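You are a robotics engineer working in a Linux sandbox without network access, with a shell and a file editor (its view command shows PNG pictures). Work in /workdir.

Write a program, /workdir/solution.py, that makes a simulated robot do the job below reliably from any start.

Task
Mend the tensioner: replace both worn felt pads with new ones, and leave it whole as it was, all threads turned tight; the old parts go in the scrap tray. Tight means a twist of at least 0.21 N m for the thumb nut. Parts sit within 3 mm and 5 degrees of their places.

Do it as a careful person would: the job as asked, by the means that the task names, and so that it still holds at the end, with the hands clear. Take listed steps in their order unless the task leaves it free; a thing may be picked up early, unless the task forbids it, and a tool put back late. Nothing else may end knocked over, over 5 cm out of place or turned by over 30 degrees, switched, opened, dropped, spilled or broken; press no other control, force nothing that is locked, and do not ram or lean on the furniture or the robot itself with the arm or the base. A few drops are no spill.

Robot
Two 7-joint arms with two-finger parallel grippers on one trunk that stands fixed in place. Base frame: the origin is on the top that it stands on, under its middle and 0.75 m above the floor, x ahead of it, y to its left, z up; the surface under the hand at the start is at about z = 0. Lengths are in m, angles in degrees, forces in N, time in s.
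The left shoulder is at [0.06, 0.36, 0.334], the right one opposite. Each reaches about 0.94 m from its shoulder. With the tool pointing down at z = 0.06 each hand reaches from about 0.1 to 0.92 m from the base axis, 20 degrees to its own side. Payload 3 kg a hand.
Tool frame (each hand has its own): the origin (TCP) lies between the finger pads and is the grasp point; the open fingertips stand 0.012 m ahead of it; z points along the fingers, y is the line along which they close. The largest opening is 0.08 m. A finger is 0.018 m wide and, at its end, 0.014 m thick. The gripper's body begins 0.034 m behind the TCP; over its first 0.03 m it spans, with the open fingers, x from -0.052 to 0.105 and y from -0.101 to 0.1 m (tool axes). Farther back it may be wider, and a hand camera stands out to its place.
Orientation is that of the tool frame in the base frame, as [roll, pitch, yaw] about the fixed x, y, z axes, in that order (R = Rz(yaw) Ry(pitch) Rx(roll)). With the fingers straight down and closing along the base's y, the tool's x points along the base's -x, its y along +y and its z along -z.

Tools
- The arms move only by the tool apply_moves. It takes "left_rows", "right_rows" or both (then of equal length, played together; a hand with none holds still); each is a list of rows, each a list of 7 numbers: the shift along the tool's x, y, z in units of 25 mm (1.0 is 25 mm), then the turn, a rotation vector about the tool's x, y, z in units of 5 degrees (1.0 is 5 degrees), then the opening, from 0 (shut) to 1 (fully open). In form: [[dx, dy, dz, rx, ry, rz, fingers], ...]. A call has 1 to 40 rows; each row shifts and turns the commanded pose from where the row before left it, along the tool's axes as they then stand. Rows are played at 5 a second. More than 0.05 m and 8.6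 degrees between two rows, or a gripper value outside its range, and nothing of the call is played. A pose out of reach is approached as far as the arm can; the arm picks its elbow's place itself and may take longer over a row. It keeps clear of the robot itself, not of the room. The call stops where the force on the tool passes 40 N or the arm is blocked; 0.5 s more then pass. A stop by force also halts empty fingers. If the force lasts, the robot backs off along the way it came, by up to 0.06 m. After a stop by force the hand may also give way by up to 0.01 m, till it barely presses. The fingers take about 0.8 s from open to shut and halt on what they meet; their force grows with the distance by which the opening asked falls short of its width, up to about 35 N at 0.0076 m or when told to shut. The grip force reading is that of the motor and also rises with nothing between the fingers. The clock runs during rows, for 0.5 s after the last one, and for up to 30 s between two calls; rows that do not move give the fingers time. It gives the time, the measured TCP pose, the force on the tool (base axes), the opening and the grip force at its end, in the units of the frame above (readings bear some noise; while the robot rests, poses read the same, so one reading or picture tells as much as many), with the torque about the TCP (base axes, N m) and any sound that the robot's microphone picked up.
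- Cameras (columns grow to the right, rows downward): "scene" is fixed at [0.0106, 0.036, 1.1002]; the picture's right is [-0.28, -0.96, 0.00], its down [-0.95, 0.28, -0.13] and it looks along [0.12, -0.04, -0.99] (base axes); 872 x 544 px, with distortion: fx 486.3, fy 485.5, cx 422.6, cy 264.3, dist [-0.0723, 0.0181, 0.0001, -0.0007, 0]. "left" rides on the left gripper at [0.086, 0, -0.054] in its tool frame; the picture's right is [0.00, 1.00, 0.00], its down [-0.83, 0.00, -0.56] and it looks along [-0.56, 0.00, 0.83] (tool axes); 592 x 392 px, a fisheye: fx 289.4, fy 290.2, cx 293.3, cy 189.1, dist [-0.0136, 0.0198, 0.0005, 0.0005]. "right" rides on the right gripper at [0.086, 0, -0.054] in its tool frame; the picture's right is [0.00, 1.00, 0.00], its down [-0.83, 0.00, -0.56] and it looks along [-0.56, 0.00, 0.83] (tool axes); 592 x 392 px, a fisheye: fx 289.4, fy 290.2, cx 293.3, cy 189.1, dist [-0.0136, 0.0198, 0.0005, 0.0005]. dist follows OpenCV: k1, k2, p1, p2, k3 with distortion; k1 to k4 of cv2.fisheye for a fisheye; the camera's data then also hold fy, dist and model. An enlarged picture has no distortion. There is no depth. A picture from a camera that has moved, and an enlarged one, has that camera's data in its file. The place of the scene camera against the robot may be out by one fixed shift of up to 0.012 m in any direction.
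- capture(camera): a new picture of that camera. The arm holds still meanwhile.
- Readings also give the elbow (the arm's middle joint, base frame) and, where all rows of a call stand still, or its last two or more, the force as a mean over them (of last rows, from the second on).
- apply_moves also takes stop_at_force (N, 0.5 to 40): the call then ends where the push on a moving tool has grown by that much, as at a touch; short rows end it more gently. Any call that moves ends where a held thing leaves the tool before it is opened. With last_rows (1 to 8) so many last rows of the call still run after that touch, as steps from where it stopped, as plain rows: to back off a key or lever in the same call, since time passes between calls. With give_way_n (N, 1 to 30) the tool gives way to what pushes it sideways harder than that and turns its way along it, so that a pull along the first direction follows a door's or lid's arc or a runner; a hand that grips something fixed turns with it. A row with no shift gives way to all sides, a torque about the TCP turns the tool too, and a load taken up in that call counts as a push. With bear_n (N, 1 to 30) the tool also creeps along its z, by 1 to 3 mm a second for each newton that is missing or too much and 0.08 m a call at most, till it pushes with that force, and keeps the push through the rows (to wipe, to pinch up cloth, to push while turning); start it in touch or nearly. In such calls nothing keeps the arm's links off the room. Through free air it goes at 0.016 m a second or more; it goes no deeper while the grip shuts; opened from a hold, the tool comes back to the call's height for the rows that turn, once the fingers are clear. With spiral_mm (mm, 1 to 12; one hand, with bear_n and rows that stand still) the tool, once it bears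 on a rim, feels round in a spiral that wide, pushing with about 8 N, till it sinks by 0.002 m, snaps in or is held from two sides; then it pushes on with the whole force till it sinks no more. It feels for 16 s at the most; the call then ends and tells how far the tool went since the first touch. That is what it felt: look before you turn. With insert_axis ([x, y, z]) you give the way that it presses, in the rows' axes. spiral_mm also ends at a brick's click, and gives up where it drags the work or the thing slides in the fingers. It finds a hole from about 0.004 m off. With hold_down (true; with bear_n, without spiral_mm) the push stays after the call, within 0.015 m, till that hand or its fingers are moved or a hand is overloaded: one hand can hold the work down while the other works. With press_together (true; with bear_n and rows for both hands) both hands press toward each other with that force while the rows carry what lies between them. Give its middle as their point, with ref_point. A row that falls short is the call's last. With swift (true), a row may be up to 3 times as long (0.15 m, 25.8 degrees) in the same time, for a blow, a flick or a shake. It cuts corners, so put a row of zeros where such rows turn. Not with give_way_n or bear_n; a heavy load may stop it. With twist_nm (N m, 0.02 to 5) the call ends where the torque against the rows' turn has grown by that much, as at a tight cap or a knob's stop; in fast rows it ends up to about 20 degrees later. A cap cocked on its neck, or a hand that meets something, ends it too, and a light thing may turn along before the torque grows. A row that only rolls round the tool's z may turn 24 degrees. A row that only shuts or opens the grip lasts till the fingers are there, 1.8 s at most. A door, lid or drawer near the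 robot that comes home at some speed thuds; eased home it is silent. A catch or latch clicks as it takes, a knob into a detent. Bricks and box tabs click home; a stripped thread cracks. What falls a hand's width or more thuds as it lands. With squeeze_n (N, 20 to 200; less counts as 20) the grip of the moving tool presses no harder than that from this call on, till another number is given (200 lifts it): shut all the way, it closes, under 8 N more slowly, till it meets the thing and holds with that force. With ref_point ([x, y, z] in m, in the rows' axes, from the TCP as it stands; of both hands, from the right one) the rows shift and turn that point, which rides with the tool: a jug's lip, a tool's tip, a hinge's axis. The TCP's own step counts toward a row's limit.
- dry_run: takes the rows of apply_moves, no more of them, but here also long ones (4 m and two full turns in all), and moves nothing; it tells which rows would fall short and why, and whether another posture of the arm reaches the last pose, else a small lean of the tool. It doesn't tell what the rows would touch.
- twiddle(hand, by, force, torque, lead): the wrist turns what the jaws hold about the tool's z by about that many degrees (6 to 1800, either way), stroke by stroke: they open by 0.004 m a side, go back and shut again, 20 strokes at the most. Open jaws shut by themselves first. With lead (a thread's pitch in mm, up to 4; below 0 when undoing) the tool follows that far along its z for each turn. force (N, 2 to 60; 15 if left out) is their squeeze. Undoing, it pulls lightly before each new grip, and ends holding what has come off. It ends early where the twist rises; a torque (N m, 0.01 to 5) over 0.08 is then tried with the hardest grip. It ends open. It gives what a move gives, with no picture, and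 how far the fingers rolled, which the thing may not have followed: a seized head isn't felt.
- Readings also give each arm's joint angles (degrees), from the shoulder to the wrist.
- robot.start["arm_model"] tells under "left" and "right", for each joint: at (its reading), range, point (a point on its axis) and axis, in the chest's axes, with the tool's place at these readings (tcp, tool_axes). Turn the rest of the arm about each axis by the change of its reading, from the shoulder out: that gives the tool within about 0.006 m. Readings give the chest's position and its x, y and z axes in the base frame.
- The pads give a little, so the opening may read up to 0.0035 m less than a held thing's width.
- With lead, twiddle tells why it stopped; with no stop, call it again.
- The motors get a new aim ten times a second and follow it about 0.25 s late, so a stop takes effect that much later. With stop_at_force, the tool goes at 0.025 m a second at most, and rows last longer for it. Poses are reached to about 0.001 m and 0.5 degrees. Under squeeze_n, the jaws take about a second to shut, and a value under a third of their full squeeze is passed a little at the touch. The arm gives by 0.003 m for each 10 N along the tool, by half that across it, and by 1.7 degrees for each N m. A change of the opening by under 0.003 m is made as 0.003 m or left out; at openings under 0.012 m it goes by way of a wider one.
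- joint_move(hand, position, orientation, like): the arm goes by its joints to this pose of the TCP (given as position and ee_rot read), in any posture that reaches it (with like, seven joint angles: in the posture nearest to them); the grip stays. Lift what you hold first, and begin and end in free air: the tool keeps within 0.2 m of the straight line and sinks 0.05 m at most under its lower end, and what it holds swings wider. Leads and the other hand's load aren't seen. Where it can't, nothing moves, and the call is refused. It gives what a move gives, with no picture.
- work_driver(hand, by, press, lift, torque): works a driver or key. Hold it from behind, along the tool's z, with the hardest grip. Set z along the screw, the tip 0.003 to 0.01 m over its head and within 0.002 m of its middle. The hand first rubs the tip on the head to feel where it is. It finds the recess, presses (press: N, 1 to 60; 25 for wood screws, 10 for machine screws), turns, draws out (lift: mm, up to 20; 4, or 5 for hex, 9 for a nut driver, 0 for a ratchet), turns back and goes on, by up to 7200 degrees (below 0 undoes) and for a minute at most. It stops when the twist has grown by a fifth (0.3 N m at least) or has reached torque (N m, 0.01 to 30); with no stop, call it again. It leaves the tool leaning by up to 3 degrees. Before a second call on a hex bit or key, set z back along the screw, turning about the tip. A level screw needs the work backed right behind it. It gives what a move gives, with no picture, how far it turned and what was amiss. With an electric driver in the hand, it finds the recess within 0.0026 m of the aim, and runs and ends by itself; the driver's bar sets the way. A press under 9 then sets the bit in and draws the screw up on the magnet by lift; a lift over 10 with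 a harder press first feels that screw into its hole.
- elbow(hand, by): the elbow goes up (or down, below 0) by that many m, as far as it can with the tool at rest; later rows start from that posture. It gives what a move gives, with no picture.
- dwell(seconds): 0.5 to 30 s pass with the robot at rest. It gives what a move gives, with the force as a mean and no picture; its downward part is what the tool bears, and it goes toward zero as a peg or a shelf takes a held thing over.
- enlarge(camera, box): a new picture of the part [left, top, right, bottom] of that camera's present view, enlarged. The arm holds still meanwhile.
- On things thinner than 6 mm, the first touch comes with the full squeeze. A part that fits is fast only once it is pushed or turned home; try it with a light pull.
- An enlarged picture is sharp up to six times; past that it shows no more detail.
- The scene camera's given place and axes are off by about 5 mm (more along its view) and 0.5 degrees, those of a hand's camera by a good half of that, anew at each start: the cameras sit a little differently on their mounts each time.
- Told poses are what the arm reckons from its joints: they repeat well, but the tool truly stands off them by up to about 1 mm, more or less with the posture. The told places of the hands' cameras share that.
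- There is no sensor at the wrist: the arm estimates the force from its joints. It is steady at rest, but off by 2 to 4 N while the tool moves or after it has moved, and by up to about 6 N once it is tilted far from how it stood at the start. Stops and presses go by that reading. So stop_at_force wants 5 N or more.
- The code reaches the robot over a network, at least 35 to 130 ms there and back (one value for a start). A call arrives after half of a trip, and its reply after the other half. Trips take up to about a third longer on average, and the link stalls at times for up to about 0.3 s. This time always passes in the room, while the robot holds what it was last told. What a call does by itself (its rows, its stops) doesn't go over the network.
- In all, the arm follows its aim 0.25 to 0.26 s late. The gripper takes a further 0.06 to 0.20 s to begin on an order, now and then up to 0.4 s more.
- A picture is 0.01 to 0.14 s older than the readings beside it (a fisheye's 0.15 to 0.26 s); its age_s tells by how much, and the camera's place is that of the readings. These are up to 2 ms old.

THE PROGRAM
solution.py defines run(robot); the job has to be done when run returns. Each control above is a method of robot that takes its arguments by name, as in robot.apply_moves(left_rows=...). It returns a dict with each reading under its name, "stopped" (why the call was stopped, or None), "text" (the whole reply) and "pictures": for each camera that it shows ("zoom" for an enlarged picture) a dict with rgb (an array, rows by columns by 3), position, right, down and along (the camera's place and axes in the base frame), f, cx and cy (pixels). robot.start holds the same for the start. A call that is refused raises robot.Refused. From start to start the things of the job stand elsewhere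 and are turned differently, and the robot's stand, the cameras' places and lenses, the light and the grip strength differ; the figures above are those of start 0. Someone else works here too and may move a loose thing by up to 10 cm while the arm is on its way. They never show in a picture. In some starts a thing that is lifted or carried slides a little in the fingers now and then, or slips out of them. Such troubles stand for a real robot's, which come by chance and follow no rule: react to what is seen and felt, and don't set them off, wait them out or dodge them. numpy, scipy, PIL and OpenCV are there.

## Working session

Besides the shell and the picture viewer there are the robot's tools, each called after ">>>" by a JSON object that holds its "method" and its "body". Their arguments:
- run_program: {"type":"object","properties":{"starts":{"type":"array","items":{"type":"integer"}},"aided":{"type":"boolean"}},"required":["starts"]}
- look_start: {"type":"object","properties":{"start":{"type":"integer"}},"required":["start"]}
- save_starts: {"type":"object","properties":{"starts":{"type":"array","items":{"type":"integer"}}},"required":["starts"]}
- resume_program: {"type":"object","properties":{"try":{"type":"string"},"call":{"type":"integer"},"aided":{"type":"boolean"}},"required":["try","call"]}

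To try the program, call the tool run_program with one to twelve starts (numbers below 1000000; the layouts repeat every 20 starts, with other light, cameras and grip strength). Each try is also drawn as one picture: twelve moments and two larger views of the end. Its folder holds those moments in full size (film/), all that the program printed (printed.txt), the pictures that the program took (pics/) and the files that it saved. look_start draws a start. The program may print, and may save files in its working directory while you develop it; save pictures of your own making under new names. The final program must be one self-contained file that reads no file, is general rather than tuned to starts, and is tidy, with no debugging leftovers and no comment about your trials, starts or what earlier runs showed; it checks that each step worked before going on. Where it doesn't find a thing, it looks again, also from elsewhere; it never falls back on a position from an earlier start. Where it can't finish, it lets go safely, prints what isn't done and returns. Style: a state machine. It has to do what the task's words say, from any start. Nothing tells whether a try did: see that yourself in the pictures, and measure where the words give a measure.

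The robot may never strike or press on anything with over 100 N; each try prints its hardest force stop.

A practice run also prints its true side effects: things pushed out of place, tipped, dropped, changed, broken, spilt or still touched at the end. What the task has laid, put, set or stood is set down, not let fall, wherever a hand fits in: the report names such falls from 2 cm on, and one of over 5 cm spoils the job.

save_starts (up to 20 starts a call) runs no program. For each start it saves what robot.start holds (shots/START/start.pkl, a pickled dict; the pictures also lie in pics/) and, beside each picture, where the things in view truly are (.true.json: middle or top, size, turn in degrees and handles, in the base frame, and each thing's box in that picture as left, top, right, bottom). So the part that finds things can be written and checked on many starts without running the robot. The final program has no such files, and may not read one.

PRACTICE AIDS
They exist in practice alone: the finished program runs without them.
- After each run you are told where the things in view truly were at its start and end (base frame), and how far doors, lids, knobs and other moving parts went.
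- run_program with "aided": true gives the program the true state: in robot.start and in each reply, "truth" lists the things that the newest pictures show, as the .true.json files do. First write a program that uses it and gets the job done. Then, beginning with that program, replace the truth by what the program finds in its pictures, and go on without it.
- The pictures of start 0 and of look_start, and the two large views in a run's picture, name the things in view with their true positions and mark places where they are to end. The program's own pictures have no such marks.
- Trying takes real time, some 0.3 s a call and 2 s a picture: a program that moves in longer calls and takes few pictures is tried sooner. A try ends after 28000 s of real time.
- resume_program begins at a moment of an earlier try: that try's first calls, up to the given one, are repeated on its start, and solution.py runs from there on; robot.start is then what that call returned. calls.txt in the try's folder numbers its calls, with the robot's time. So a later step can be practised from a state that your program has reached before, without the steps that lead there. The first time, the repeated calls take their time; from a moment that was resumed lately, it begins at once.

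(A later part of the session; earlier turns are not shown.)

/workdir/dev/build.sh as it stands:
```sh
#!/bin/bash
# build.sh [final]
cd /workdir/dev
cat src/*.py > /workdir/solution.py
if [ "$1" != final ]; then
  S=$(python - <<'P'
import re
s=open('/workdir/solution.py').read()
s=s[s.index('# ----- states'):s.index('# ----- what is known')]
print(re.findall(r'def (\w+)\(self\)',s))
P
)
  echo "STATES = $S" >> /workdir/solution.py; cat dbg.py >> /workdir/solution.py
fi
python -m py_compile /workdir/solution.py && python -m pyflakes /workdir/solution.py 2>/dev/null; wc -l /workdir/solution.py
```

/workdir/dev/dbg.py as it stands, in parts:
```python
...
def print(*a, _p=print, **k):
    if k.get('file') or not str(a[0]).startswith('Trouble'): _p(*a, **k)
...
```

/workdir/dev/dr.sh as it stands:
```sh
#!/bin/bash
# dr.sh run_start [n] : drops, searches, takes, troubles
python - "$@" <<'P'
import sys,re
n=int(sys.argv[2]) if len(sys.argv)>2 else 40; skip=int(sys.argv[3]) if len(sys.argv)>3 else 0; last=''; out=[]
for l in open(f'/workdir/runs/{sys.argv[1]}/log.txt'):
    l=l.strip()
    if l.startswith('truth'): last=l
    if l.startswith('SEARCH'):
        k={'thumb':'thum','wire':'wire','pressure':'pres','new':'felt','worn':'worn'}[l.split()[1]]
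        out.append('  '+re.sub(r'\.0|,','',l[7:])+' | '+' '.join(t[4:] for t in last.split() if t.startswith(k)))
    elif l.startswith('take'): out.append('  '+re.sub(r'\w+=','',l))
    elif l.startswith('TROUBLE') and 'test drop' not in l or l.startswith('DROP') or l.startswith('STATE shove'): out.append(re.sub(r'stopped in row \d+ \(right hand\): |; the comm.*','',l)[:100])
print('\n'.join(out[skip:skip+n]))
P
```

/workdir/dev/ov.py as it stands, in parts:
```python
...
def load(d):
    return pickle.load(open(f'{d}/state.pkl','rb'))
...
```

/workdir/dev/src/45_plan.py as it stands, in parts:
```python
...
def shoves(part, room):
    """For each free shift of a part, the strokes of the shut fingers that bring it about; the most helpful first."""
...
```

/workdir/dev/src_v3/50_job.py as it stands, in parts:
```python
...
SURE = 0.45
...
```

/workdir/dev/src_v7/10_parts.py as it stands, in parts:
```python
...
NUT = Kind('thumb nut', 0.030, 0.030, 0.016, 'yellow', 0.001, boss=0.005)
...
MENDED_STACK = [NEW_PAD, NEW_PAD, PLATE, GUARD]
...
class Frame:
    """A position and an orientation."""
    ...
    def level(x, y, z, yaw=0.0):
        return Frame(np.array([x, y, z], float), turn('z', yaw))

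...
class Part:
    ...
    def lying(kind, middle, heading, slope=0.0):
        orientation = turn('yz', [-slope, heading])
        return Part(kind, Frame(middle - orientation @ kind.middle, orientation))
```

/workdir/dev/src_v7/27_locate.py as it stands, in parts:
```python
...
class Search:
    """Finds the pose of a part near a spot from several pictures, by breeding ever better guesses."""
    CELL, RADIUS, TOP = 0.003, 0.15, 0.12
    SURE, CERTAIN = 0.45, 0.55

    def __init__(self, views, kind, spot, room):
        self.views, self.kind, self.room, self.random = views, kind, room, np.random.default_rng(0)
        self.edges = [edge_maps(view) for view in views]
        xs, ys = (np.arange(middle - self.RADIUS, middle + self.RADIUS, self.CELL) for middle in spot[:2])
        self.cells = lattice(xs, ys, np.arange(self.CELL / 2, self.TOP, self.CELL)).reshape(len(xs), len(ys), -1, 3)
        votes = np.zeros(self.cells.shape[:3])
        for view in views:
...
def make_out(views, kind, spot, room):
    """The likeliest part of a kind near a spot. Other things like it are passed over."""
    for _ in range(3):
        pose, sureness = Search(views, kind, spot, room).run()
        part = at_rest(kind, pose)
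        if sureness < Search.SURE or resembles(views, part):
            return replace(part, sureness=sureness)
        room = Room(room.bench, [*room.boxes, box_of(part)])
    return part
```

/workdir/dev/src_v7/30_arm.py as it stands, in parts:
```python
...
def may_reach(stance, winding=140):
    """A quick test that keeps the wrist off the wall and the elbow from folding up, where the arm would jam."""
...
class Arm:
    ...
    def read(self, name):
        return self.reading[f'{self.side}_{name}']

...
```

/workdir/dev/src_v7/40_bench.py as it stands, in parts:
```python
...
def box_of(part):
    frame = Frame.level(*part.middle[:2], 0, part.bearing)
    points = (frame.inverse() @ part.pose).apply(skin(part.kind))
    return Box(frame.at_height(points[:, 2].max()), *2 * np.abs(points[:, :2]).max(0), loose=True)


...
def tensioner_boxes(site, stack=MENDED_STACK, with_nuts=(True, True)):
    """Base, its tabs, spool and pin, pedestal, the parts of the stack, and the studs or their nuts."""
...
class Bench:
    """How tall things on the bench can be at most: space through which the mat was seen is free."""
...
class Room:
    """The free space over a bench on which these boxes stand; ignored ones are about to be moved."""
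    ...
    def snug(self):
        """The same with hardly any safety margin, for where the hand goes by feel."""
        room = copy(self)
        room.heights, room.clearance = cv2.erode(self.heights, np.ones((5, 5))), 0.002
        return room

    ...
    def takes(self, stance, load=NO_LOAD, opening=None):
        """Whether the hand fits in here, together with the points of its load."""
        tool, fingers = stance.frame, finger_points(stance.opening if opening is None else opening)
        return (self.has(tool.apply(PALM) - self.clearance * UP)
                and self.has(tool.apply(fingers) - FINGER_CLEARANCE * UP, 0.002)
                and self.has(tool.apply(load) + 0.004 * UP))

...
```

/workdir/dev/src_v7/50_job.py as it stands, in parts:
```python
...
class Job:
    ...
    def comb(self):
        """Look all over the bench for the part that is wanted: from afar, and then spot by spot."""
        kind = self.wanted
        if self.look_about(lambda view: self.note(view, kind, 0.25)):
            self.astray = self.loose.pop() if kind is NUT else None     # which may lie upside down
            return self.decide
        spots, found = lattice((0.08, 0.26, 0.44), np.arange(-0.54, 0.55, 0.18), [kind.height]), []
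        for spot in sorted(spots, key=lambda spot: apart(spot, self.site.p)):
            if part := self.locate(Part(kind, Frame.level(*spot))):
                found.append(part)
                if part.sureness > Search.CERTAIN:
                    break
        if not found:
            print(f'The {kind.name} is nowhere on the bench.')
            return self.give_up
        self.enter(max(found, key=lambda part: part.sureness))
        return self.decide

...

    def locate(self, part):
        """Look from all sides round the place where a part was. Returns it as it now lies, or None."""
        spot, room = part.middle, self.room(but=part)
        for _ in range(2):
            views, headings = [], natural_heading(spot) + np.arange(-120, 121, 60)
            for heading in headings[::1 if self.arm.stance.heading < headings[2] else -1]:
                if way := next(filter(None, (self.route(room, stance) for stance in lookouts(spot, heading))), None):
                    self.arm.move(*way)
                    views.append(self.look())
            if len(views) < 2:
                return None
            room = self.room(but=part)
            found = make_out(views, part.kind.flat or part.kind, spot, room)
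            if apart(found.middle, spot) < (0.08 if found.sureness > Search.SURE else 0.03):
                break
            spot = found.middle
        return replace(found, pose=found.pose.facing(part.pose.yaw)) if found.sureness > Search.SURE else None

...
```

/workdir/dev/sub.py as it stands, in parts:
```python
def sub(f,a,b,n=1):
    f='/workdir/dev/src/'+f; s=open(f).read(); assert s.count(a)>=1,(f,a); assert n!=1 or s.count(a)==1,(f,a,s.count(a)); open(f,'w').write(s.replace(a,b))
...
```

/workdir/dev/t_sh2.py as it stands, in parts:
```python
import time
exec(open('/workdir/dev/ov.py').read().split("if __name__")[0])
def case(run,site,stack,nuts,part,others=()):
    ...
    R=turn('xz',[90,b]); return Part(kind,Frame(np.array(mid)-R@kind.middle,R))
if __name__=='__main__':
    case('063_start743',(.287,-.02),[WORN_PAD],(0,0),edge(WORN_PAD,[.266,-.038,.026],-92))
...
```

```bash
cd /workdir; cat > dev/t_sh3.py <<'P'
exec(open('/workdir/dev/t_sh2.py').read().split("if __name__=='__main__'")[0].replace("if __name__","if  __name__") if False else open('/workdir/dev/t_sh2.py').read().rsplit("if __name__",1)[0])
S=load('/workdir/runs/063_start750'); b=Bench(); b.heights=S['heights']
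site=Frame.level(.287,-.02,.064,-90); part=Part.lying(NUT,np.array([.386,-.061,.0225]),-90)
room=Room(b,tensioner_boxes(site,MENDED_STACK,(1,0)),[box_of(part)]); tight=room.snug()
for options in shoves(part,tight):
    L=list(options); 
    c=[sum(may_reach(s) for s,e in L), sum(tight.takes(s) for s,e in L), sum(tight.takes(e) for s,e in L), sum(tight.takes(e) and tight.takes(s) for s,e in L),sum(tight.takes(e) and tight.takes(s) and may_reach(s) and may_reach(e) for s,e in L)]
    print(((L[0][1].p-L[0][0].p)[:2]*1000).round(),len(L),c)
import matplotlib; matplotlib.use('Agg'); import matplotlib.pyplot as plt
plt.figure(figsize=(9,7)); plt.pcolormesh(b.grid[...,0],b.grid[...,1],tight.heights); plt.colorbar(); plt.axis('equal'); plt.xlim(.1,.6); plt.ylim(-.3,.2); plt.plot(.386,-.061,'ro'); plt.plot(.287,-.02,'w+'); plt.savefig('/tmp/h.png',dpi=70)
P
python dev/t_sh3.py
```

```text
[-30. -71.] 1016 [np.int64(813), 0, 116, 0, 0]
[-71. -30.] 1009 [np.int64(826), 0, 97, 0, 0]
[-78.   0.] 1009 [np.int64(826), 0, 2, 0, 0]
[-43.   0.] 1009 [np.int64(826), 0, 1, 0, 0]
[-40. -15.] 1009 [np.int64(826), 0, 14, 0, 0]
[  0. -78.] 1016 [np.int64(813), 0, 78, 0, 0]
[-15. -40.] 1016 [np.int64(813), 0, 1, 0, 0]
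[  0. -43.] 1016 [np.int64(813), 0, 1, 0, 0]
[ 30. -71.] 1016 [np.int64(813), 0, 34, 0, 0]
[ 15. -40.] 1016 [np.int64(813), 0, 0, 0, 0]
[ 40. -15.] 1009 [np.int64(809), 2, 14, 0, 0]
[43.  0.] 1009 [np.int64(809), 2, 0, 0, 0]
[ 71. -30.] 1009 [np.int64(809), 2, 8, 0, 0]
[71. 30.] 1009 [np.int64(809), 2, 0, 0, 0]
[78.  0.] 1009 [np.int64(809), 2, 6, 0, 0]Traceback (most recent call last):
  File "/workdir/dev/t_sh3.py", line 9, in <module>
    import matplotlib; matplotlib.use('Agg'); import matplotlib.pyplot as plt
    ^^^^^^^^^^^^^^^^^
ModuleNotFoundError: No module named 'matplotlib'
```

```bash
cd /workdir/dev/src; python - <<'P'
exec(open('../sub.py').read())
sub(J,"            if part := self.locate(Part(kind, Frame.level(*spot))):","            if part := self.locate(Part(kind, Frame.level(*spot)), Search.LIKELY):")
sub(J,"    def locate(self, part):","    def locate(self, part, least=Search.SURE):")
sub(J,"if found.sureness > Search.SURE else None","if found.sureness > least else None")
sub('27_locate.py',"    SURE, CERTAIN = 0.45, 0.55","    LIKELY, SURE, CERTAIN = 0.35, 0.45, 0.55")
sub('27_locate.py',"if sureness < Search.SURE or resembles","if sureness < Search.LIKELY or resembles")
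P
cd /workdir; cat dev/jg.sh; cat dev/juggle.py; cat dev/dq.sh
```

```text
#!/bin/bash
# jg.sh "{'thumb nut':6}" seed stop
/workdir/dev/build.sh; echo "DROPS, SEED, STOP = $1, ${2:-0}, ${3:-True}" >> /workdir/solution.py; cat /workdir/dev/juggle.py >> /workdir/solution.py

# test mode: drop parts on purpose near the tensioner and let the program recover them
PATIENCE, MOST_STEPS = (10, 80) if STOP else (20, 200)
_decide = Job.decide
_DROPS = dict(DROPS)
def decide(self):
    if not hasattr(self, 'rng'): self.rng = np.random.default_rng(int(abs(self.robot.start['right_position'][0]) * 1e4) + SEED)
    todo = [k for k in (NUT, GUARD, PLATE, WORN_PAD, NEW_PAD) if _DROPS.get(k.name)]
    if self.held in todo and self.holds_squarely() and not getattr(self, 'falling', False):
        _DROPS[self.held.name] -= 1; kind = self.held
        far = self.rng.uniform(0.004, 0.062); side = self.rng.choice([-1, 1]) * 0.032 * (kind is NUT) + self.rng.normal(0, 0.008)
        if self.rng.random() < 0.5: far, side = -self.rng.uniform(0.01, 0.09), self.rng.uniform(-0.09, 0.09)
        p = self.site.at_height(TRAVEL).p + [-far, side, 0]
        self.rise(); self.go(Stance(p, -90 + self.rng.normal(0, 8), opening=self.arm.stance.opening))
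        _log('DROP', kind.name, _P.n, 'far %.0f side %.0f' % (far * 1000, side * 1000)); self.falling = True
        op = self.arm.stance.opening; self.arm.fingers(kind.width + 0.02); self.arm.fingers(op)
        raise Trouble('test drop')
    if self.held is None and self.astray is None and all(p.lies_on_mat for p in self.loose):
        self.falling = False
        if not todo and STOP: return None
        for part in self.loose:
            if part.kind in todo and part.kind is not NEW_PAD or part.kind is NEW_PAD and todo == [NEW_PAD]:
                self.force_kind = part.kind; return self.fetch
    self.force_kind = None
    return _decide(self)
decide.__name__ = 'decide'
Job.decide = decide
_wanted = Job.wanted.fget
Job.wanted = property(lambda self: getattr(self, 'force_kind', None) or _wanted(self))
#!/bin/bash
# dq.sh run_start [n] [skip] : like dr.sh but compact, repeats merged
/workdir/dev/dr.sh $1 9999 | grep -v "take .* tilt 0 Grasp(0.0\|take .* tilt 0 Grasp(0, 0, 0, 0" | sed -E 's/\[([0-9]+) [0-9 ]*\] sure/#\1/; s/ held None.*//; s/STATE //; s/TROUBLE /T /; s/ \| .*\[28[6-8],[-0-9]*,(33|43|52|60)\][^ ]*$//' | awk '{k=$0; gsub(/[0-9]+/,"",k); if (k==p) n++; else {if (n) print "   x" n+1; n=0; print}; p=k} END {if (n) print "   x" n+1}' | cut -c1-120 | tail -n +$((${3:-0}+1)) | head -${2:-30}
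```

```bash
cd /workdir; dev/jg.sh "{'thumb nut':3,'wire guard':1,'pressure plate':1,'worn pad':1,'new pad':1}" 21 False; sed -i 's/^PATIENCE, MOST_STEPS = (10, 80) if STOP else (20, 200)/PATIENCE, MOST_STEPS = 28, 260/' solution.py; tail -32 solution.py | head -5
```

```text
2190 /workdir/solution.py
    _pickle.dump(dict(mount=job.mount, mat=job.mat, searches=_SEARCHES, seen=_SEEN, heights=job.bench.heights), open('state.pkl', 'wb'))
    _log('END t%.0f calls %d dry %d' % (_P.t, _P.n, _P.dry))
DROPS, SEED, STOP = {'thumb nut':3,'wire guard':1,'pressure plate':1,'worn pad':1,'new pad':1}, 21, False

# test mode: drop parts on purpose near the tensioner and let the program recover them
```

>>> {"method": "run_program", "body": {"starts": [743,758,763,764,765,766,767,768], "aided": true}}

```text
start 743: the program ran to its end; ended at 1669 s after 1115 calls; force stops 2, the hardest at 40 N; side effects: none; picture: runs/064_start743/film.png
truly, at the start (base frame, m): felt pad middle [0.119, 0.167, 0.005], turned -85.0 degrees; felt pad middle [0.403, 0.154, 0.005], turned -73.0 degrees; pressure plate middle [0.287, -0.02, 0.052], turned -90.0 degrees; wire guard middle [0.287, -0.02, 0.06], turned -90.0 degrees; thumb nut middle [0.287, 0.012, 0.072], turned -90.0 degrees; thumb nut middle [0.287, -0.052, 0.072], turned -90.0 degrees; worn felt pad middle [0.287, -0.02, 0.033], turned -90.0 degrees; worn felt pad middle [0.287, -0.02, 0.043], turned -90.0 degrees; scrap tray top [0.307, -0.31, 0.004], turned -90.0 degrees; leaflet middle [0.589, -0.108, 0.133], turned -80.0 degrees; stock carton middle [0.647, -0.54, 0.05], turned -87.0 degrees; scrap tray middle [0.307, -0.31, 0.014], turned -90.0 degrees
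truly, at the end (base frame, m): felt pad middle [0.288, -0.02, 0.033], turned -90.0 degrees; wire guard middle [0.287, -0.02, 0.06], turned -90.0 degrees; thumb nut middle [0.287, -0.052, 0.072], turned -108.0 degrees; thumb nut middle [0.287, 0.012, 0.072], turned 45.0 degrees; worn felt pad middle [0.316, -0.332, 0.009], turned 0.0 degrees; worn felt pad middle [0.321, -0.288, 0.009], turned 0.0 degrees; scrap tray top [0.307, -0.31, 0.004], turned -90.0 degrees; leaflet middle [0.589, -0.108, 0.133], turned -80.0 degrees; scrap tray middle [0.307, -0.31, 0.014], turned -90.0 degrees
A thumb nut is tight, at 0.35 N m.
A thumb nut is tight, at 0.54 N m.
The tensioner is mended.

start 758: the program ran to its end; ended at 1812 s after 1270 calls; force stops 1, the hardest at 40 N; side effects: none; picture: runs/064_start758/film.png
truly, at the start (base frame, m): felt pad middle [0.143, -0.04, 0.005], turned -96.0 degrees; felt pad middle [0.233, 0.226, 0.005], turned -165.0 degrees; wire guard middle [0.287, 0.03, 0.06], turned -90.0 degrees; thumb nut middle [0.287, 0.062, 0.072], turned -90.0 degrees; thumb nut middle [0.287, -0.002, 0.072], turned -90.0 degrees; worn felt pad middle [0.287, 0.03, 0.033], turned -90.0 degrees; worn felt pad middle [0.287, 0.03, 0.043], turned -90.0 degrees; scrap tray top [0.307, -0.26, 0.004], turned -90.0 degrees; leaflet middle [0.605, -0.018, 0.133], turned -96.0 degrees; stock carton middle [0.647, -0.49, 0.05], turned -87.0 degrees; scrap tray middle [0.307, -0.26, 0.014], turned -90.0 degrees
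truly, at the end (base frame, m): felt pad middle [0.287, 0.03, 0.033], turned -90.0 degrees; felt pad middle [0.287, 0.031, 0.043], turned -90.0 degrees; wire guard middle [0.287, 0.029, 0.06], turned -90.0 degrees; thumb nut middle [0.287, -0.002, 0.072], turned -111.0 degrees; thumb nut middle [0.287, 0.062, 0.072], turned -56.0 degrees; worn felt pad middle [0.316, -0.282, 0.009], turned 0.0 degrees; worn felt pad middle [0.323, -0.238, 0.009], turned 0.0 degrees; scrap tray top [0.307, -0.26, 0.004], turned -90.0 degrees; scrap tray middle [0.307, -0.26, 0.014], turned -90.0 degrees; leaflet middle [0.605, -0.018, 0.133], turned -96.0 degrees
A thumb nut is tight, at 0.40 N m.
A thumb nut is tight, at 0.43 N m.
The tensioner is mended.

start 763: the program ran to its end; ended at 1742 s after 1179 calls; force stops 1, the hardest at 40 N; side effects: none; picture: runs/064_start763/film.png
truly, at the start (base frame, m): felt pad middle [0.119, 0.167, 0.005], turned -85.0 degrees; felt pad middle [0.403, 0.153, 0.005], turned -73.0 degrees; pressure plate middle [0.287, -0.02, 0.052], turned -90.0 degrees; wire guard middle [0.287, -0.02, 0.06], turned -90.0 degrees; thumb nut middle [0.287, 0.012, 0.072], turned -90.0 degrees; thumb nut middle [0.287, -0.052, 0.072], turned -90.0 degrees; worn felt pad middle [0.287, -0.02, 0.033], turned -90.0 degrees; worn felt pad middle [0.287, -0.02, 0.043], turned -90.0 degrees; scrap tray top [0.307, -0.31, 0.004], turned -90.0 degrees; leaflet middle [0.589, -0.108, 0.133], turned -80.0 degrees; scrap tray middle [0.307, -0.31, 0.014], turned -90.0 degrees; stock carton middle [0.647, -0.54, 0.05], turned -87.0 degrees
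truly, at the end (base frame, m): felt pad middle [0.287, -0.02, 0.033], turned -90.0 degrees; pressure plate middle [0.287, -0.02, 0.052], turned -90.0 degrees; wire guard middle [0.288, -0.02, 0.06], turned -90.0 degrees; thumb nut middle [0.287, -0.052, 0.072], turned -40.0 degrees; thumb nut middle [0.287, 0.012, 0.072], turned -142.0 degrees; worn felt pad middle [0.315, -0.288, 0.019], turned -180.0 degrees; worn felt pad middle [0.32, -0.31, 0.009], turned -90.0 degrees; scrap tray top [0.307, -0.31, 0.004], turned -90.0 degrees; leaflet middle [0.589, -0.108, 0.133], turned -80.0 degrees; scrap tray middle [0.307, -0.31, 0.014], turned -90.0 degrees
A thumb nut is tight, at 0.45 N m.
A thumb nut is tight, at 0.51 N m.
The tensioner is mended.

start 764: the program ran to its end; ended at 2053 s after 1437 calls; force stops 0; side effects: none; picture: runs/064_start764/film.png
truly, at the start (base frame, m): felt pad middle [0.093, 0.159, 0.005], turned -30.0 degrees; felt pad middle [0.304, 0.292, 0.005], turned -30.0 degrees; pressure plate middle [0.237, 0.13, 0.052], turned -90.0 degrees; wire guard middle [0.237, 0.13, 0.06], turned -90.0 degrees; thumb nut middle [0.237, 0.162, 0.072], turned -90.0 degrees; thumb nut middle [0.237, 0.098, 0.072], turned -90.0 degrees; worn felt pad middle [0.237, 0.13, 0.033], turned -90.0 degrees; worn felt pad middle [0.237, 0.13, 0.043], turned -90.0 degrees; scrap tray top [0.257, -0.16, 0.004], turned -90.0 degrees; leaflet middle [0.533, 0.029, 0.133], turned -84.0 degrees
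truly, at the end (base frame, m): felt pad middle [0.238, 0.131, 0.033], turned 90.0 degrees; felt pad middle [0.237, 0.131, 0.043], turned -90.0 degrees; pressure plate middle [0.237, 0.13, 0.052], turned 90.0 degrees; wire guard middle [0.237, 0.129, 0.06], turned -90.0 degrees; thumb nut middle [0.237, 0.098, 0.072], turned -125.0 degrees; thumb nut middle [0.237, 0.162, 0.072], turned 13.0 degrees; worn felt pad middle [0.253, -0.183, 0.009], turned -180.0 degrees; worn felt pad middle [0.258, -0.137, 0.009], turned -180.0 degrees; scrap tray top [0.257, -0.16, 0.004], turned -90.0 degrees; scrap tray middle [0.257, -0.16, 0.014], turned -90.0 degrees; leaflet middle [0.533, 0.029, 0.133], turned -84.0 degrees; stock carton middle [0.597, -0.39, 0.05], turned -87.0 degrees
A thumb nut is tight, at 0.46 N m.
A thumb nut is tight, at 0.38 N m.
The tensioner is mended.

start 765: the program ran to its end; ended at 3321 s after 2313 calls; force stops 0; side effects: none; picture: runs/064_start765/film.png
truly, at the start (base frame, m): felt pad middle [0.12, 0.102, 0.005], turned 104.0 degrees; felt pad middle [0.292, 0.202, 0.005], turned 26.0 degrees; wire guard middle [0.287, 0.03, 0.06], turned -90.0 degrees; thumb nut middle [0.287, 0.062, 0.072], turned -90.0 degrees; thumb nut middle [0.287, -0.002, 0.072], turned -90.0 degrees; worn felt pad middle [0.287, 0.03, 0.033], turned -90.0 degrees; worn felt pad middle [0.287, 0.03, 0.043], turned -90.0 degrees; scrap tray top [0.307, -0.26, 0.004], turned -90.0 degrees; leaflet middle [0.537, -0.1, 0.133], turned -103.0 degrees; scrap tray middle [0.307, -0.26, 0.014], turned -90.0 degrees; stock carton middle [0.647, -0.49, 0.05], turned -87.0 degrees
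truly, at the end (base frame, m): felt pad middle [0.287, 0.03, 0.033], turned 90.0 degrees; wire guard middle [0.288, 0.03, 0.06], turned -90.0 degrees; thumb nut middle [0.287, 0.062, 0.072], turned 128.0 degrees; thumb nut middle [0.287, -0.002, 0.072], turned -82.0 degrees; worn felt pad middle [0.317, -0.282, 0.009], turned -180.0 degrees; worn felt pad middle [0.318, -0.238, 0.009], turned -180.0 degrees; scrap tray top [0.307, -0.26, 0.004], turned -90.0 degrees; leaflet middle [0.537, -0.1, 0.133], turned -103.0 degrees; scrap tray middle [0.307, -0.26, 0.014], turned -90.0 degrees
A thumb nut is tight, at 0.49 N m.
A thumb nut is tight, at 0.48 N m.
Not finished. On the studs: new pad, new pad, pressure plate, wire guard; thumb nuts: tight and tight; worn pads in the tray: 2 of 2.

start 766: the program ran to its end; ended at 1603 s after 1125 calls; force stops 1, the hardest at 40 N; side effects: none; picture: runs/064_start766/film.png
truly, at the start (base frame, m): felt pad middle [0.383, 0.369, 0.005], turned -66.0 degrees; felt pad middle [0.163, 0.22, 0.005], turned 10.0 degrees; pressure plate middle [0.287, 0.18, 0.052], turned -90.0 degrees; wire guard middle [0.287, 0.18, 0.06], turned -90.0 degrees; thumb nut middle [0.287, 0.212, 0.072], turned -90.0 degrees; thumb nut middle [0.287, 0.148, 0.072], turned -90.0 degrees; worn felt pad middle [0.287, 0.18, 0.033], turned -90.0 degrees; worn felt pad middle [0.287, 0.18, 0.043], turned -90.0 degrees; scrap tray top [0.307, -0.11, 0.004], turned -90.0 degrees; leaflet middle [0.56, 0.287, 0.133], turned -91.0 degrees
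truly, at the end (base frame, m): felt pad middle [0.287, 0.179, 0.033], turned 89.0 degrees; felt pad middle [0.287, 0.179, 0.043], turned 90.0 degrees; pressure plate middle [0.287, 0.18, 0.052], turned -90.0 degrees; wire guard middle [0.288, 0.18, 0.06], turned -90.0 degrees; thumb nut middle [0.287, 0.148, 0.072], turned -102.0 degrees; thumb nut middle [0.287, 0.212, 0.072], turned -154.0 degrees; worn felt pad middle [0.281, -0.109, 0.009], turned -90.0 degrees; worn felt pad middle [0.33, -0.106, 0.009], turned -90.0 degrees; scrap tray top [0.307, -0.11, 0.004], turned -90.0 degrees; scrap tray middle [0.307, -0.11, 0.014], turned -90.0 degrees; stock carton middle [0.647, -0.34, 0.05], turned -87.0 degrees
A thumb nut is tight, at 0.27 N m.
A thumb nut is tight, at 0.45 N m.
The tensioner is mended.

start 767: the program ran to its end; ended at 2582 s after 1847 calls; force stops 13, the hardest at 40 N; side effects: none; picture: runs/064_start767/film.png
truly, at the start (base frame, m): felt pad middle [0.122, 0.163, 0.005], turned 136.0 degrees; felt pad middle [0.304, 0.252, 0.005], turned -143.0 degrees; wire guard middle [0.237, 0.08, 0.06], turned -90.0 degrees; thumb nut middle [0.237, 0.112, 0.072], turned -90.0 degrees; thumb nut middle [0.237, 0.048, 0.072], turned -90.0 degrees; worn felt pad middle [0.237, 0.08, 0.033], turned -90.0 degrees; worn felt pad middle [0.237, 0.08, 0.043], turned -90.0 degrees; scrap tray top [0.257, -0.21, 0.004], turned -90.0 degrees; leaflet middle [0.5, 0.136, 0.133], turned -91.0 degrees
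truly, at the end (base frame, m): felt pad middle [0.237, 0.08, 0.033], turned 90.0 degrees; felt pad middle [0.237, 0.081, 0.043], turned -90.0 degrees; pressure plate middle [0.238, 0.08, 0.052], turned -90.0 degrees; wire guard middle [0.237, 0.08, 0.06], turned -90.0 degrees; thumb nut middle [0.237, 0.048, 0.072], turned 20.0 degrees; thumb nut middle [0.393, 0.042, 0.015], turned -112.0 degrees; worn felt pad middle [0.262, -0.234, 0.009], turned 0.0 degrees; worn felt pad middle [0.258, -0.19, 0.009], turned -180.0 degrees; scrap tray top [0.257, -0.21, 0.004], turned -90.0 degrees; stock carton middle [0.597, -0.44, 0.05], turned -87.0 degrees; stock carton middle [0.597, -0.73, 0.05], turned -93.0 degrees
A thumb nut is tight, at 0.46 N m.
Not finished. On the studs: new pad, new pad, pressure plate, wire guard; thumb nuts: tight and off; worn pads in the tray: 2 of 2.

start 768: the program ran to its end; ended at 2004 s after 1340 calls; force stops 0; side effects: none; picture: runs/064_start768/film.png
truly, at the start (base frame, m): felt pad middle [0.361, 0.269, 0.005], turned 64.0 degrees; felt pad middle [0.152, 0.062, 0.005], turned -168.0 degrees; pressure plate middle [0.287, 0.08, 0.052], turned -90.0 degrees; wire guard middle [0.287, 0.08, 0.06], turned -90.0 degrees; thumb nut middle [0.287, 0.112, 0.072], turned -90.0 degrees; thumb nut middle [0.287, 0.048, 0.072], turned -90.0 degrees; worn felt pad middle [0.287, 0.08, 0.033], turned -90.0 degrees; worn felt pad middle [0.287, 0.08, 0.043], turned -90.0 degrees; scrap tray top [0.307, -0.21, 0.004], turned -90.0 degrees; leaflet middle [0.612, 0.175, 0.133], turned -85.0 degrees; scrap tray middle [0.307, -0.21, 0.014], turned -90.0 degrees
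truly, at the end (base frame, m): felt pad middle [0.287, 0.079, 0.043], turned 90.0 degrees; pressure plate middle [0.288, 0.08, 0.052], turned 90.0 degrees; wire guard middle [0.288, 0.08, 0.06], turned -90.0 degrees; thumb nut middle [0.287, 0.112, 0.072], turned -107.0 degrees; thumb nut middle [0.287, 0.048, 0.072], turned -34.0 degrees; worn felt pad middle [0.329, -0.222, 0.016], turned -90.0 degrees; worn felt pad middle [0.301, -0.187, 0.009], turned -179.0 degrees; scrap tray top [0.307, -0.21, 0.004], turned -90.0 degrees; scrap tray middle [0.307, -0.21, 0.014], turned -90.0 degrees
A thumb nut is tight, at 0.48 N m.
A thumb nut is tight, at 0.41 N m.
The tensioner is mended.
```

```bash
cd /workdir; dev/dq.sh 064_start765 300 | tail -70
```

```text
  take thumb nut tilt 180 Grasp(0, 0, 0, 75, -0.002, 0.016)
  thumb nut #885 0.68 [90 53 7] tilt 178 bearing -10 | [179,14,8]/-5.0/180 [90,54,8]/44.0/180
   x2
  take thumb nut tilt 180 Grasp(0, 0, 0, 75, -0.002, 0.016)
  thumb nut #940 0.68 [90 53 8] tilt 177 bearing 116 | [179,13,8]/55.0/180 [90,54,8]/44.0/180
  thumb nut #960 0.67 [180 14 8] tilt 177 bearing -56 | [179,13,8]/55.0/180 [90,54,8]/44.0/180
  take thumb nut tilt 180 Grasp(0, 0, 0, 75, -0.002, 0.016)
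  thumb nut #995 0.68 [90 53 8] tilt 177 bearing 76 | [179,13,8]/116.0/180 [90,54,8]/44.0/180
  thumb nut #1025 0.66 [180 13 7] tilt 179 bearing -72 | [179,13,8]/116.0/180 [90,54,8]/44.0/180
  take thumb nut tilt 180 Grasp(0, 0, 0, 75, -0.002, 0.016)
  thumb nut #1060 0.69 [90 53 8] tilt 177 bearing 117 | [179,13,8]/177.0/180 [90,54,8]/44.0/180
  thumb nut #1090 0.68 [180 13 8] tilt 177 bearing -45 | [179,13,8]/177.0/180 [90,54,8]/44.0/180
  take thumb nut tilt 180 Grasp(0, 0, 0, 75, -0.002, 0.016)
  thumb nut #1125 0.68 [90 53 8] tilt 178 bearing 117 | [179,13,8]/-123.0/180 [90,54,8]/44.0/180
   x2
  take thumb nut tilt 180 Grasp(0, 0, -25, 255, -0.002, 0.016)
  thumb nut #1195 0.62 [278 285 15] tilt 92 bearing 164 | [179,13,8]/-123.0/180 [277,285,15]/-106.0/90
  take thumb nut tilt 92 Grasp(0, 0, 0, 0, 0.005, 0.016)
  thumb nut #1229 0.60 [179 13 8] tilt 176 bearing 61 | [179,13,8]/-123.0/180 [177,-24,8]/-15.0/0
  take thumb nut tilt 180 Grasp(0, 0, 0, 255, -0.002, 0.016)
T fetch 1251 the fingers met something over the thumb nut
  thumb nut #1260 0.62 [176 -25 8] tilt 5 bearing 4 | [179,13,8]/-123.0/180 [176,-25,8]/-15.0/0
DROP wire guard 1289 far -38 side 64
  wire guard #1300 0.69 [282 125 12] tilt 170 bearing 159 | [281,126,11]/-22.0/11
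  take wire guard tilt 10 Grasp(-0.024, -15, 0, 0, -0.002, 0.016)
DROP pressure plate 1348 far 7 side 9
  pressure plate #1359 0.78 [206 14 10] tilt 160 bearing 96 | [206,15,10]/-85.0/20
  take pressure plate tilt 20 Grasp(-0.024, 30, 19, 0, 0, 0.016)
T fetch 1380 the fingers met something over the pressure plate
  pressure plate #1389 0.75 [206 15 9] tilt 161 bearing 95 | [206,15,10]/-85.0/20
  take pressure plate tilt 19 Grasp(-0.024, 30, 10, 0, -0.004, 0.016)
T fetch 1409 the fingers met something over the pressure plate
  pressure plate #1418 0.74 [207 14 10] tilt 160 bearing -84 | [206,15,10]/-85.0/20
  take pressure plate tilt 20 Grasp(-0.035, 0, 19, 0, 0, 0.016)
T fetch 1439 the fingers met something over the pressure plate
  pressure plate #1448 0.76 [207 15 9] tilt 162 bearing 95 | [206,15,10]/-85.0/20
  take pressure plate tilt 18 Grasp(-0.012, 30, 30, 0, -0.002, 0.016)
T fetch 1469 the fingers met something over the pressure plate
  pressure plate #1478 0.71 [207 14 10] tilt 161 bearing 96 | [206,15,10]/-85.0/20
  take pressure plate tilt 19 Grasp(0, -30, -25, 0, -0.002, 0.008)
T fetch 1502 the fingers did not shut on the pressure plate
  pressure plate #1511 0.76 [211 12 3] tilt 1 bearing 93 | [211,13,4]/-87.0/0
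DROP worn pad 1544 far -49 side 45
  worn pad #1555 0.72 [337 77 17] tilt 1 bearing -95 | [288,30,33]/-90.0/0 [337,77,17]/-95.0/0
  take worn pad tilt 0 Grasp(-0.024, 0, 0, 0, 0, 0.016)
DROP new pad 1610 far 43 side 4
  new pad #1621 0.69 [242 33 14] tilt 140 bearing -88 | [241,33,14]/92.0/40 [292,202,5]/26.0/0
shove call 1637 t2370
  new pad #1647 0.69 [242 38 13] tilt 40 bearing 92 | [241,37,14]/91.0/40 [292,202,5]/26.0/0
shove call 1663 t2413
  new pad #1673 0.81 [233 110 11] tilt 153 bearing -89 | [232,110,11]/91.0/26 [292,202,5]/26.0/0
  take new pad tilt 27 Grasp(-0.012, 0, 0, 0, 0.005, 0.016)
shove call 1788 t2603
  pressure plate #1798 0.76 [207 84 3] tilt 0 bearing -87 | [207,84,4]/-87.0/0
  take pressure plate tilt 0 Grasp(-0.035, 0, 0, 0, 0, 0.016)
  take thumb nut tilt 0 Grasp(0, 0, 0, 60, 0, 0.016)
T fetch 1904 the fingers met something over the thumb nut
  thumb nut #1913 0.66 [176 -25 7] tilt 3 bearing 58 | [177,13,8]/-122.0/180 [176,-25,8]/-15.0/0
  take thumb nut tilt 0 Grasp(0, 0, 0, 150, 0, 0.016)
  thumb nut #2040 0.25 [287 60 75] tilt 38 bearing 4 | [177,13,8]/-122.0/180 [287,-2,72]/-82.0/0
  thumb nut #2060 0.27 [284 32 80] tilt 136 bearing -0 | [177,13,8]/-122.0/180 [287,-2,72]/-82.0/0
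T search 2076 the thumb nut is not near where it was
  thumb nut #2090 0.61 [177 12 8] tilt 178 bearing 53 | [177,13,8]/-122.0/180 [287,-2,72]/-82.0/0
  take thumb nut tilt 180 Grasp(0, 0, 0, 255, -0.002, 0.016)
  thumb nut #2126 0.61 [181 120 8] tilt 177 bearing -168 | [177,13,8]/-122.0/180 [287,-2,72]/-82.0/0
  take thumb nut tilt 180 Grasp(0, 0, -25, 90, -0.002, 0.016)
  thumb nut #2159 0.62 [293 213 15] tilt 89 bearing 180 | [292,212,15]/-90.0/90 [287,-2,72]/-82.0/0
  take thumb nut tilt 89 Grasp(0, 0, -25, 0, 0.005, 0.016)
  thumb nut #2194 0.66 [189 119 8] tilt 4 bearing 12 | [189,118,8]/-61.0/0 [287,-2,72]/-82.0/0
  take thumb nut tilt 0 Grasp(0, 0, 0, 75, 0, 0.016)
```

```bash
cd /workdir; dev/dq.sh 064_start767 300 | tail -60
```

```text
shove call 793 t1125
  worn pad #803 0.74 [172 78 7] tilt 179 bearing -98 | [237,79,33]/-90.0/0 [172,78,5]/-99.0/0
shove call 819 t1160
  worn pad #829 0.70 [173 78 5] tilt 1 bearing 82 | [237,79,33]/-90.0/0 [172,78,5]/-99.0/0
shove call 845 t1197
  worn pad #855 0.72 [172 80 6] tilt 1 bearing -98 | [237,79,33]/-90.0/0 [172,80,5]/-99.0/0
shove call 871 t1240
  worn pad #881 0.71 [172 80 6] tilt 178 bearing 81 | [237,79,33]/-90.0/0 [171,81,5]/-99.0/0
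shove call 897 t1283
  worn pad #907 0.73 [171 84 6] tilt 179 bearing 81 | [237,79,33]/-90.0/0 [171,85,5]/-99.0/0
shove call 923 t1326
  worn pad #933 0.71 [171 84 6] tilt 179 bearing 81 | [237,79,33]/-90.0/0 [171,84,5]/-99.0/0
shove call 949 t1368
  worn pad #959 0.70 [171 84 6] tilt 1 bearing 81 | [237,79,33]/-90.0/0 [171,84,5]/-99.0/0
shove call 975 t1410
  worn pad #986 0.71 [171 85 6] tilt 1 bearing -99 | [237,79,33]/-90.0/0 [171,85,5]/-99.0/0
shove call 1002 t1447
  worn pad #1013 0.69 [171 85 5] tilt 1 bearing 81 | [237,79,33]/-90.0/0 [171,86,5]/-99.0/0
shove call 1029 t1487
  worn pad #1040 0.72 [170 87 6] tilt 180 bearing 81 | [237,79,33]/-90.0/0 [170,88,5]/-99.0/0
shove call 1056 t1530
  worn pad #1067 0.71 [170 88 6] tilt 179 bearing -100 | [237,79,33]/-90.0/0 [169,88,5]/-99.0/0
shove call 1083 t1575
  worn pad #1093 0.71 [169 88 6] tilt 1 bearing -99 | [237,79,33]/-90.0/0 [169,88,5]/-99.0/0
shove call 1109 t1618
  worn pad #1120 0.71 [165 103 6] tilt 2 bearing 81 | [237,79,33]/-90.0/0 [165,104,5]/-100.0/0
shove call 1136 t1662
  worn pad #1146 0.70 [167 109 6] tilt 179 bearing 78 | [237,79,33]/-90.0/0 [168,110,5]/-102.0/0
shove call 1162 t1705
  worn pad #1175 0.71 [162 115 6] tilt 2 bearing 77 | [237,79,33]/-90.0/0 [162,115,5]/-103.0/0
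shove call 1191 t1747
  worn pad #1202 0.72 [162 114 6] tilt 180 bearing -104 | [237,79,33]/-90.0/0 [162,115,5]/-103.0/0
shove call 1218 t1791
  worn pad #1228 0.72 [155 119 6] tilt 180 bearing -104 | [237,79,33]/-90.0/0 [155,120,5]/-104.0/0
  take worn pad tilt 0 Grasp(0, -30, 0, 0, 0, 0.016)
  take wire guard tilt 0 Grasp(-0.035, 0, 0, 0, 0, 0.016)
  thumb nut #1549 0.23 [644 -399 18] tilt 117 bearing 90 | [237,48,72]/20.0/0 [393,42,15]/-112.0/90
T search 1557 the thumb nut is not near where it was
  thumb nut #1571 0.33 [231 95 80] tilt 63 bearing 179 | [237,48,72]/20.0/0 [393,42,15]/-112.0/90
  thumb nut #1591 0.33 [254 66 76] tilt 112 bearing -3 | [237,48,72]/20.0/0 [393,42,15]/-112.0/90
T search 1607 the thumb nut is not near where it was
shove call 1612 t2324
  thumb nut #1616 0.57 [392 43 16] tilt 93 bearing 158 | [237,48,72]/20.0/0 [393,42,15]/-112.0/90
T clear_the_way 1632 the hand cannot get at the thumb nut
  thumb nut #1645 0.30 [235 84 79] tilt 136 bearing -1 | [237,48,72]/20.0/0 [393,42,15]/-112.0/90
  thumb nut #1665 0.30 [233 88 79] tilt 134 bearing 1 | [237,48,72]/20.0/0 [393,42,15]/-112.0/90
T search 1681 the thumb nut is not near where it was
shove call 1686 t2407
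  thumb nut #1690 0.53 [393 42 16] tilt 94 bearing 158 | [237,48,72]/20.0/0 [393,42,15]/-112.0/90
   x2
shove call 1726 t2447
T clear_the_way 1726 the hand cannot get at the thumb nut
  thumb nut #1739 0.34 [242 89 79] tilt 139 bearing -180 | [237,48,72]/20.0/0 [393,42,15]/-112.0/90
   x2
T search 1775 the thumb nut is not near where it was
shove call 1780 t2512
  thumb nut #1784 0.28 [236 83 81] tilt 140 bearing -2 | [237,48,72]/20.0/0 [393,42,15]/-112.0/90
   x2
  thumb nut #1836 0.19 [670 -413 16] tilt 120 bearing -167 | [237,48,72]/20.0/0 [393,42,15]/-112.0/90
T search 1840 the thumb nut is not near where it was
```

```bash
cd /workdir; dev/dq.sh 064_start767 300 | head -48; grep -n -i "force on the tool passed\|40 N" runs/064_start767/calls.txt | head -20; cat dev/dbg.py | head -70
```

```text
  thumb nut #78 0.64 [255 -76 9] tilt 7 bearing -145 | [237,112,72]/-90.0/0 [255,-78,8]/165.0/0
DROP thumb nut 111 far -27 side -40
  thumb nut #122 0.43 [388 44 16] tilt 86 bearing -22 | [237,112,72]/-90.0/0 [393,42,15]/-112.0/90
   x2
T search 158 the thumb nut is not near where it was
DROP thumb nut 226 far 47 side 16
  thumb nut #237 0.63 [71 95 10] tilt 176 bearing 147 | [72,95,8]/19.0/180 [393,42,15]/-112.0/90
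  thumb nut #262 0.63 [72 94 9] tilt 176 bearing -173 | [72,95,8]/19.0/180 [393,42,15]/-112.0/90
  take thumb nut tilt 180 Grasp(0, 0, -25, 135, 0, 0.016)
T fetch 302 the held thing left the tool
  thumb nut #311 0.62 [67 111 9] tilt 174 bearing 72 | [67,111,8]/27.0/180 [393,42,15]/-112.0/90
  take thumb nut tilt 180 Grasp(0, 0, -25, 90, 0, 0.016)
T fetch 333 the held thing left the tool
  thumb nut #342 0.60 [65 113 9] tilt 176 bearing 128 | [64,112,8]/29.0/180 [393,42,15]/-112.0/90
  take thumb nut tilt 180 Grasp(0, 0, -25, 300, -0.002, 0.016)
  thumb nut #376 0.56 [408 -336 15] tilt 91 bearing 87 | [407,-335,15]/-1.0/90 [393,42,15]/-112.0/90
  take thumb nut tilt 91 Grasp(0, 0, 30, 180, 0.005, 0.016)
  thumb nut #410 0.63 [293 -75 9] tilt 7 bearing -27 | [294,-76,8]/178.0/0 [393,42,15]/-112.0/90
  take thumb nut tilt 0 Grasp(0, 0, 0, 60, 0, 0.016)
DROP wire guard 469 far -42 side -88
  wire guard #480 0.65 [277 -7 15] tilt 170 bearing -91 | [277,-6,13]/-90.0/10
  take wire guard tilt 10 Grasp(0, 0, 0, 0, 0.002, 0.016)
T set_aside 509 the held thing left the tool
  wire guard #518 0.69 [359 -156 6] tilt 1 bearing -91 | [360,-156,4]/-91.0/0
T lift_off 538 the pressure plate is not seen on the stack
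  pressure plate #547 0.65 [237 80 61] tilt 167 bearing 90 | [237,80,61]/-90.0/14
T set_aside 583 the held thing left the tool
  pressure plate #592 0.77 [300 -52 4] tilt 179 bearing 92 | [301,-53,4]/-88.0/0
DROP worn pad 623 far 17 side -8
  worn pad #634 0.70 [167 68 6] tilt 179 bearing 90 | [237,79,33]/-90.0/0 [167,68,5]/-90.0/0
DROP new pad 669 far -15 side 35
  new pad #680 0.72 [273 117 18] tilt 3 bearing -88 | [273,117,17]/91.0/180 [304,252,5]/-143.0/0
  take new pad tilt 0 Grasp(-0.035, 0, 0, 0, 0, 0.016)
shove call 715 t1008
  worn pad #725 0.74 [168 104 6] tilt 180 bearing -90 | [237,79,33]/-90.0/0 [168,105,5]/-90.0/0
shove call 741 t1037
  worn pad #751 0.71 [171 77 6] tilt 1 bearing -90 | [237,79,33]/-90.0/0 [171,77,5]/-91.0/0
shove call 767 t1083
  worn pad #777 0.74 [178 113 6] tilt 179 bearing 82 | [237,79,33]/-90.0/0 [178,114,5]/-98.0/0
shove call 793 t1125
  worn pad #803 0.74 [172 78 7] tilt 179 bearing -98 | [237,79,33]/-90.0/0 [172,78,5]/-99.0/0
shove call 819 t1160
  worn pad #829 0.70 [173 78 5] tilt 1 bearing 82 | [237,79,33]/-90.0/0 [172,78,5]/-99.0/0
shove call 845 t1197
  worn pad #855 0.72 [172 80 6] tilt 1 bearing -98 | [237,79,33]/-90.0/0 [172,80,5]/-99.0/0
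shove call 871 t1240
  worn pad #881 0.71 [172 80 6] tilt 178 bearing 81 | [237,79,33]/-90.0/0 [171,81,5]/-99.0/0
shove call 897 t1283


# ======================= development only =======================
import os as _os, time as _time, pickle as _pickle, traceback as _tb
_LOG = open('log.txt', 'w')
def _log(*a): print(*a, file=_LOG, flush=True)
def _f(fr): return '(%s|%s)' % (' '.join('%.1f' % v for v in fr.p * 1000), ' '.join('%.1f' % v for v in Rotation.from_matrix(fr.R).as_euler('xyz', degrees=True)))
class _Proxy:
    def __init__(s, r): s.r = r; s.start = r.start; s.Refused = r.Refused; s.n = 0; s.t = 0; s.dry = 0; s.truth = None; s.pic = 0
    def __getattr__(s, name):
        def call(**kw):
            s.n += 1
            if s.n > 3500: raise RuntimeError('too many calls')
            out = getattr(s.r, name)(**kw)
            if name == 'dry_run':
                s.dry += 1; m = out.get('right hand would fall short')
            elif name == 'capture':
                s.truth = out.get('truth'); s.pic = s.n
                if s.truth: _log('   truth', s.n, ' '.join('%s%s/%s/%s' % (t['name'].split()[0][:4], [round(v * 1000) for v in t.get('centre', t.get('top'))], t['yaw'], t.get('tilt', 0)) for t in s.truth if t['name'] not in ('leaflet', 'stock carton')).replace(', ', ','))
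            else:
                s.t = out['t']
                extra = [l for l in out['text'].split('\n') if not l.startswith(('left', 'right', 'chest', 't:', 'head', 'stopped', 'stops so'))]
                _log('   %d t%.1f' % (s.n, s.t), {k: (len(v) if k.endswith('rows') else v) for k, v in kw.items() if k in ('right_rows', 'stop_at_force', 'bear_n', 'twist_nm')}, [round(v * 1000, 1) for v in out['right_position']], out['right_ee_rot'], 'F', out['right_contact_force'], 'Mz', out['right_moment'][2], 'op', out['right_opening'], out['right_finger_force'], 'J', [round(a) for a in out['right_joint angles']], (out['stopped'] or '')[30:90], extra or '')
            return out
        return call
_P = None
_hitch = Arm.hitch
def hitch(self, path):
    m = _hitch(self, path)
    if m: _log('   dry', _P.n, (path[-1].p * 1000).round().tolist(), path[-1].angles.round().tolist(), 'via', len(path), 'of', len(list(steps(self.stance, path, 0.08, 30))), m[m.index('('):][:110].replace('the arm would ', ''))
    return m
Arm.hitch = hitch
_look = Job.look
def look(self):
    v = _look(self); v.n = _P.pic; v.tool = self.arm.frame
    return v
Job.look = look
_support = support
_SEEN = []
def support(view, kind, pose, uprights=()):
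    s = _support(view, kind, pose, uprights)
    c = top_colours(view, kind, pose); r, _, b = np.median(c / c[:, 1:2], axis=0); g = c[:, 1]
    _log('  see', view.n, kind.name, _f(pose), 'sup %.2f r%.2f b%.2f g%.0f groove%.2f' % (s, r, b, np.median(g), g[6:15].min() / min(np.median(g[:6]), np.median(g[15:]))))
    _SEEN.append(dict(n=view.n, kind=kind.name, w=kind.width, p=pose.p, R=pose.R, up=list(uprights), s=s, state=_P.state, tool=(view.tool.p, view.tool.R), truth=_P.truth if view.n == _P.pic else None))
    return s
_check = Job.measure_hold
def measure_hold(self):
    r = _check(self); _log('  hold', r, self.held.name, _f(plain_hold(self.held).inverse() @ self.hold)); return r
Job.measure_hold = measure_hold
_srun = Search.run
def _search_run(self):
    pose, sure = _srun(self); part = Part(self.kind, pose)
    _log('  SEARCH', self.kind.name, [v.n for v in self.views], 'sure %.2f' % sure, (pose.apply([0, 0, -self.kind.height / 2]) * 1000).round().tolist(), 'tilt %.0f bearing %.0f' % (part.tilt, part.bearing))
    _SEARCHES.append(dict(ns=[v.n for v in self.views], kind=self.kind.name, p=pose.p, R=pose.R, sure=sure, spot=self.cells[len(self.cells) // 2, len(self.cells) // 2, 0], boxes=[(b.pose.p, b.pose.R, b.length, b.width) for b in _ROOM[0].boxes], heights=_ROOM[0].heights.astype(np.float16), truth=_P.truth))
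    return pose, sure
Search.run = _search_run
_SEARCHES, _ROOM = [], [None]
_sinit = Search.__init__
def _search_init(self, views, kind, spot, room):
    _ROOM[0] = room; _sinit(self, views, kind, spot, room)
Search.__init__ = _search_init
_take = Job.take
def take(self, part, grasp):
    _log('  take', part.kind.name, 'tilt %.0f' % part.tilt, grasp); return _take(self, part, grasp)
Job.take = take
def print(*a, _p=print, **k):
    if k.get('file') or not str(a[0]).startswith('Trouble'): _p(*a, **k)
def _wrap_state(name):
    f = getattr(Job, name)
    def g(self):
```

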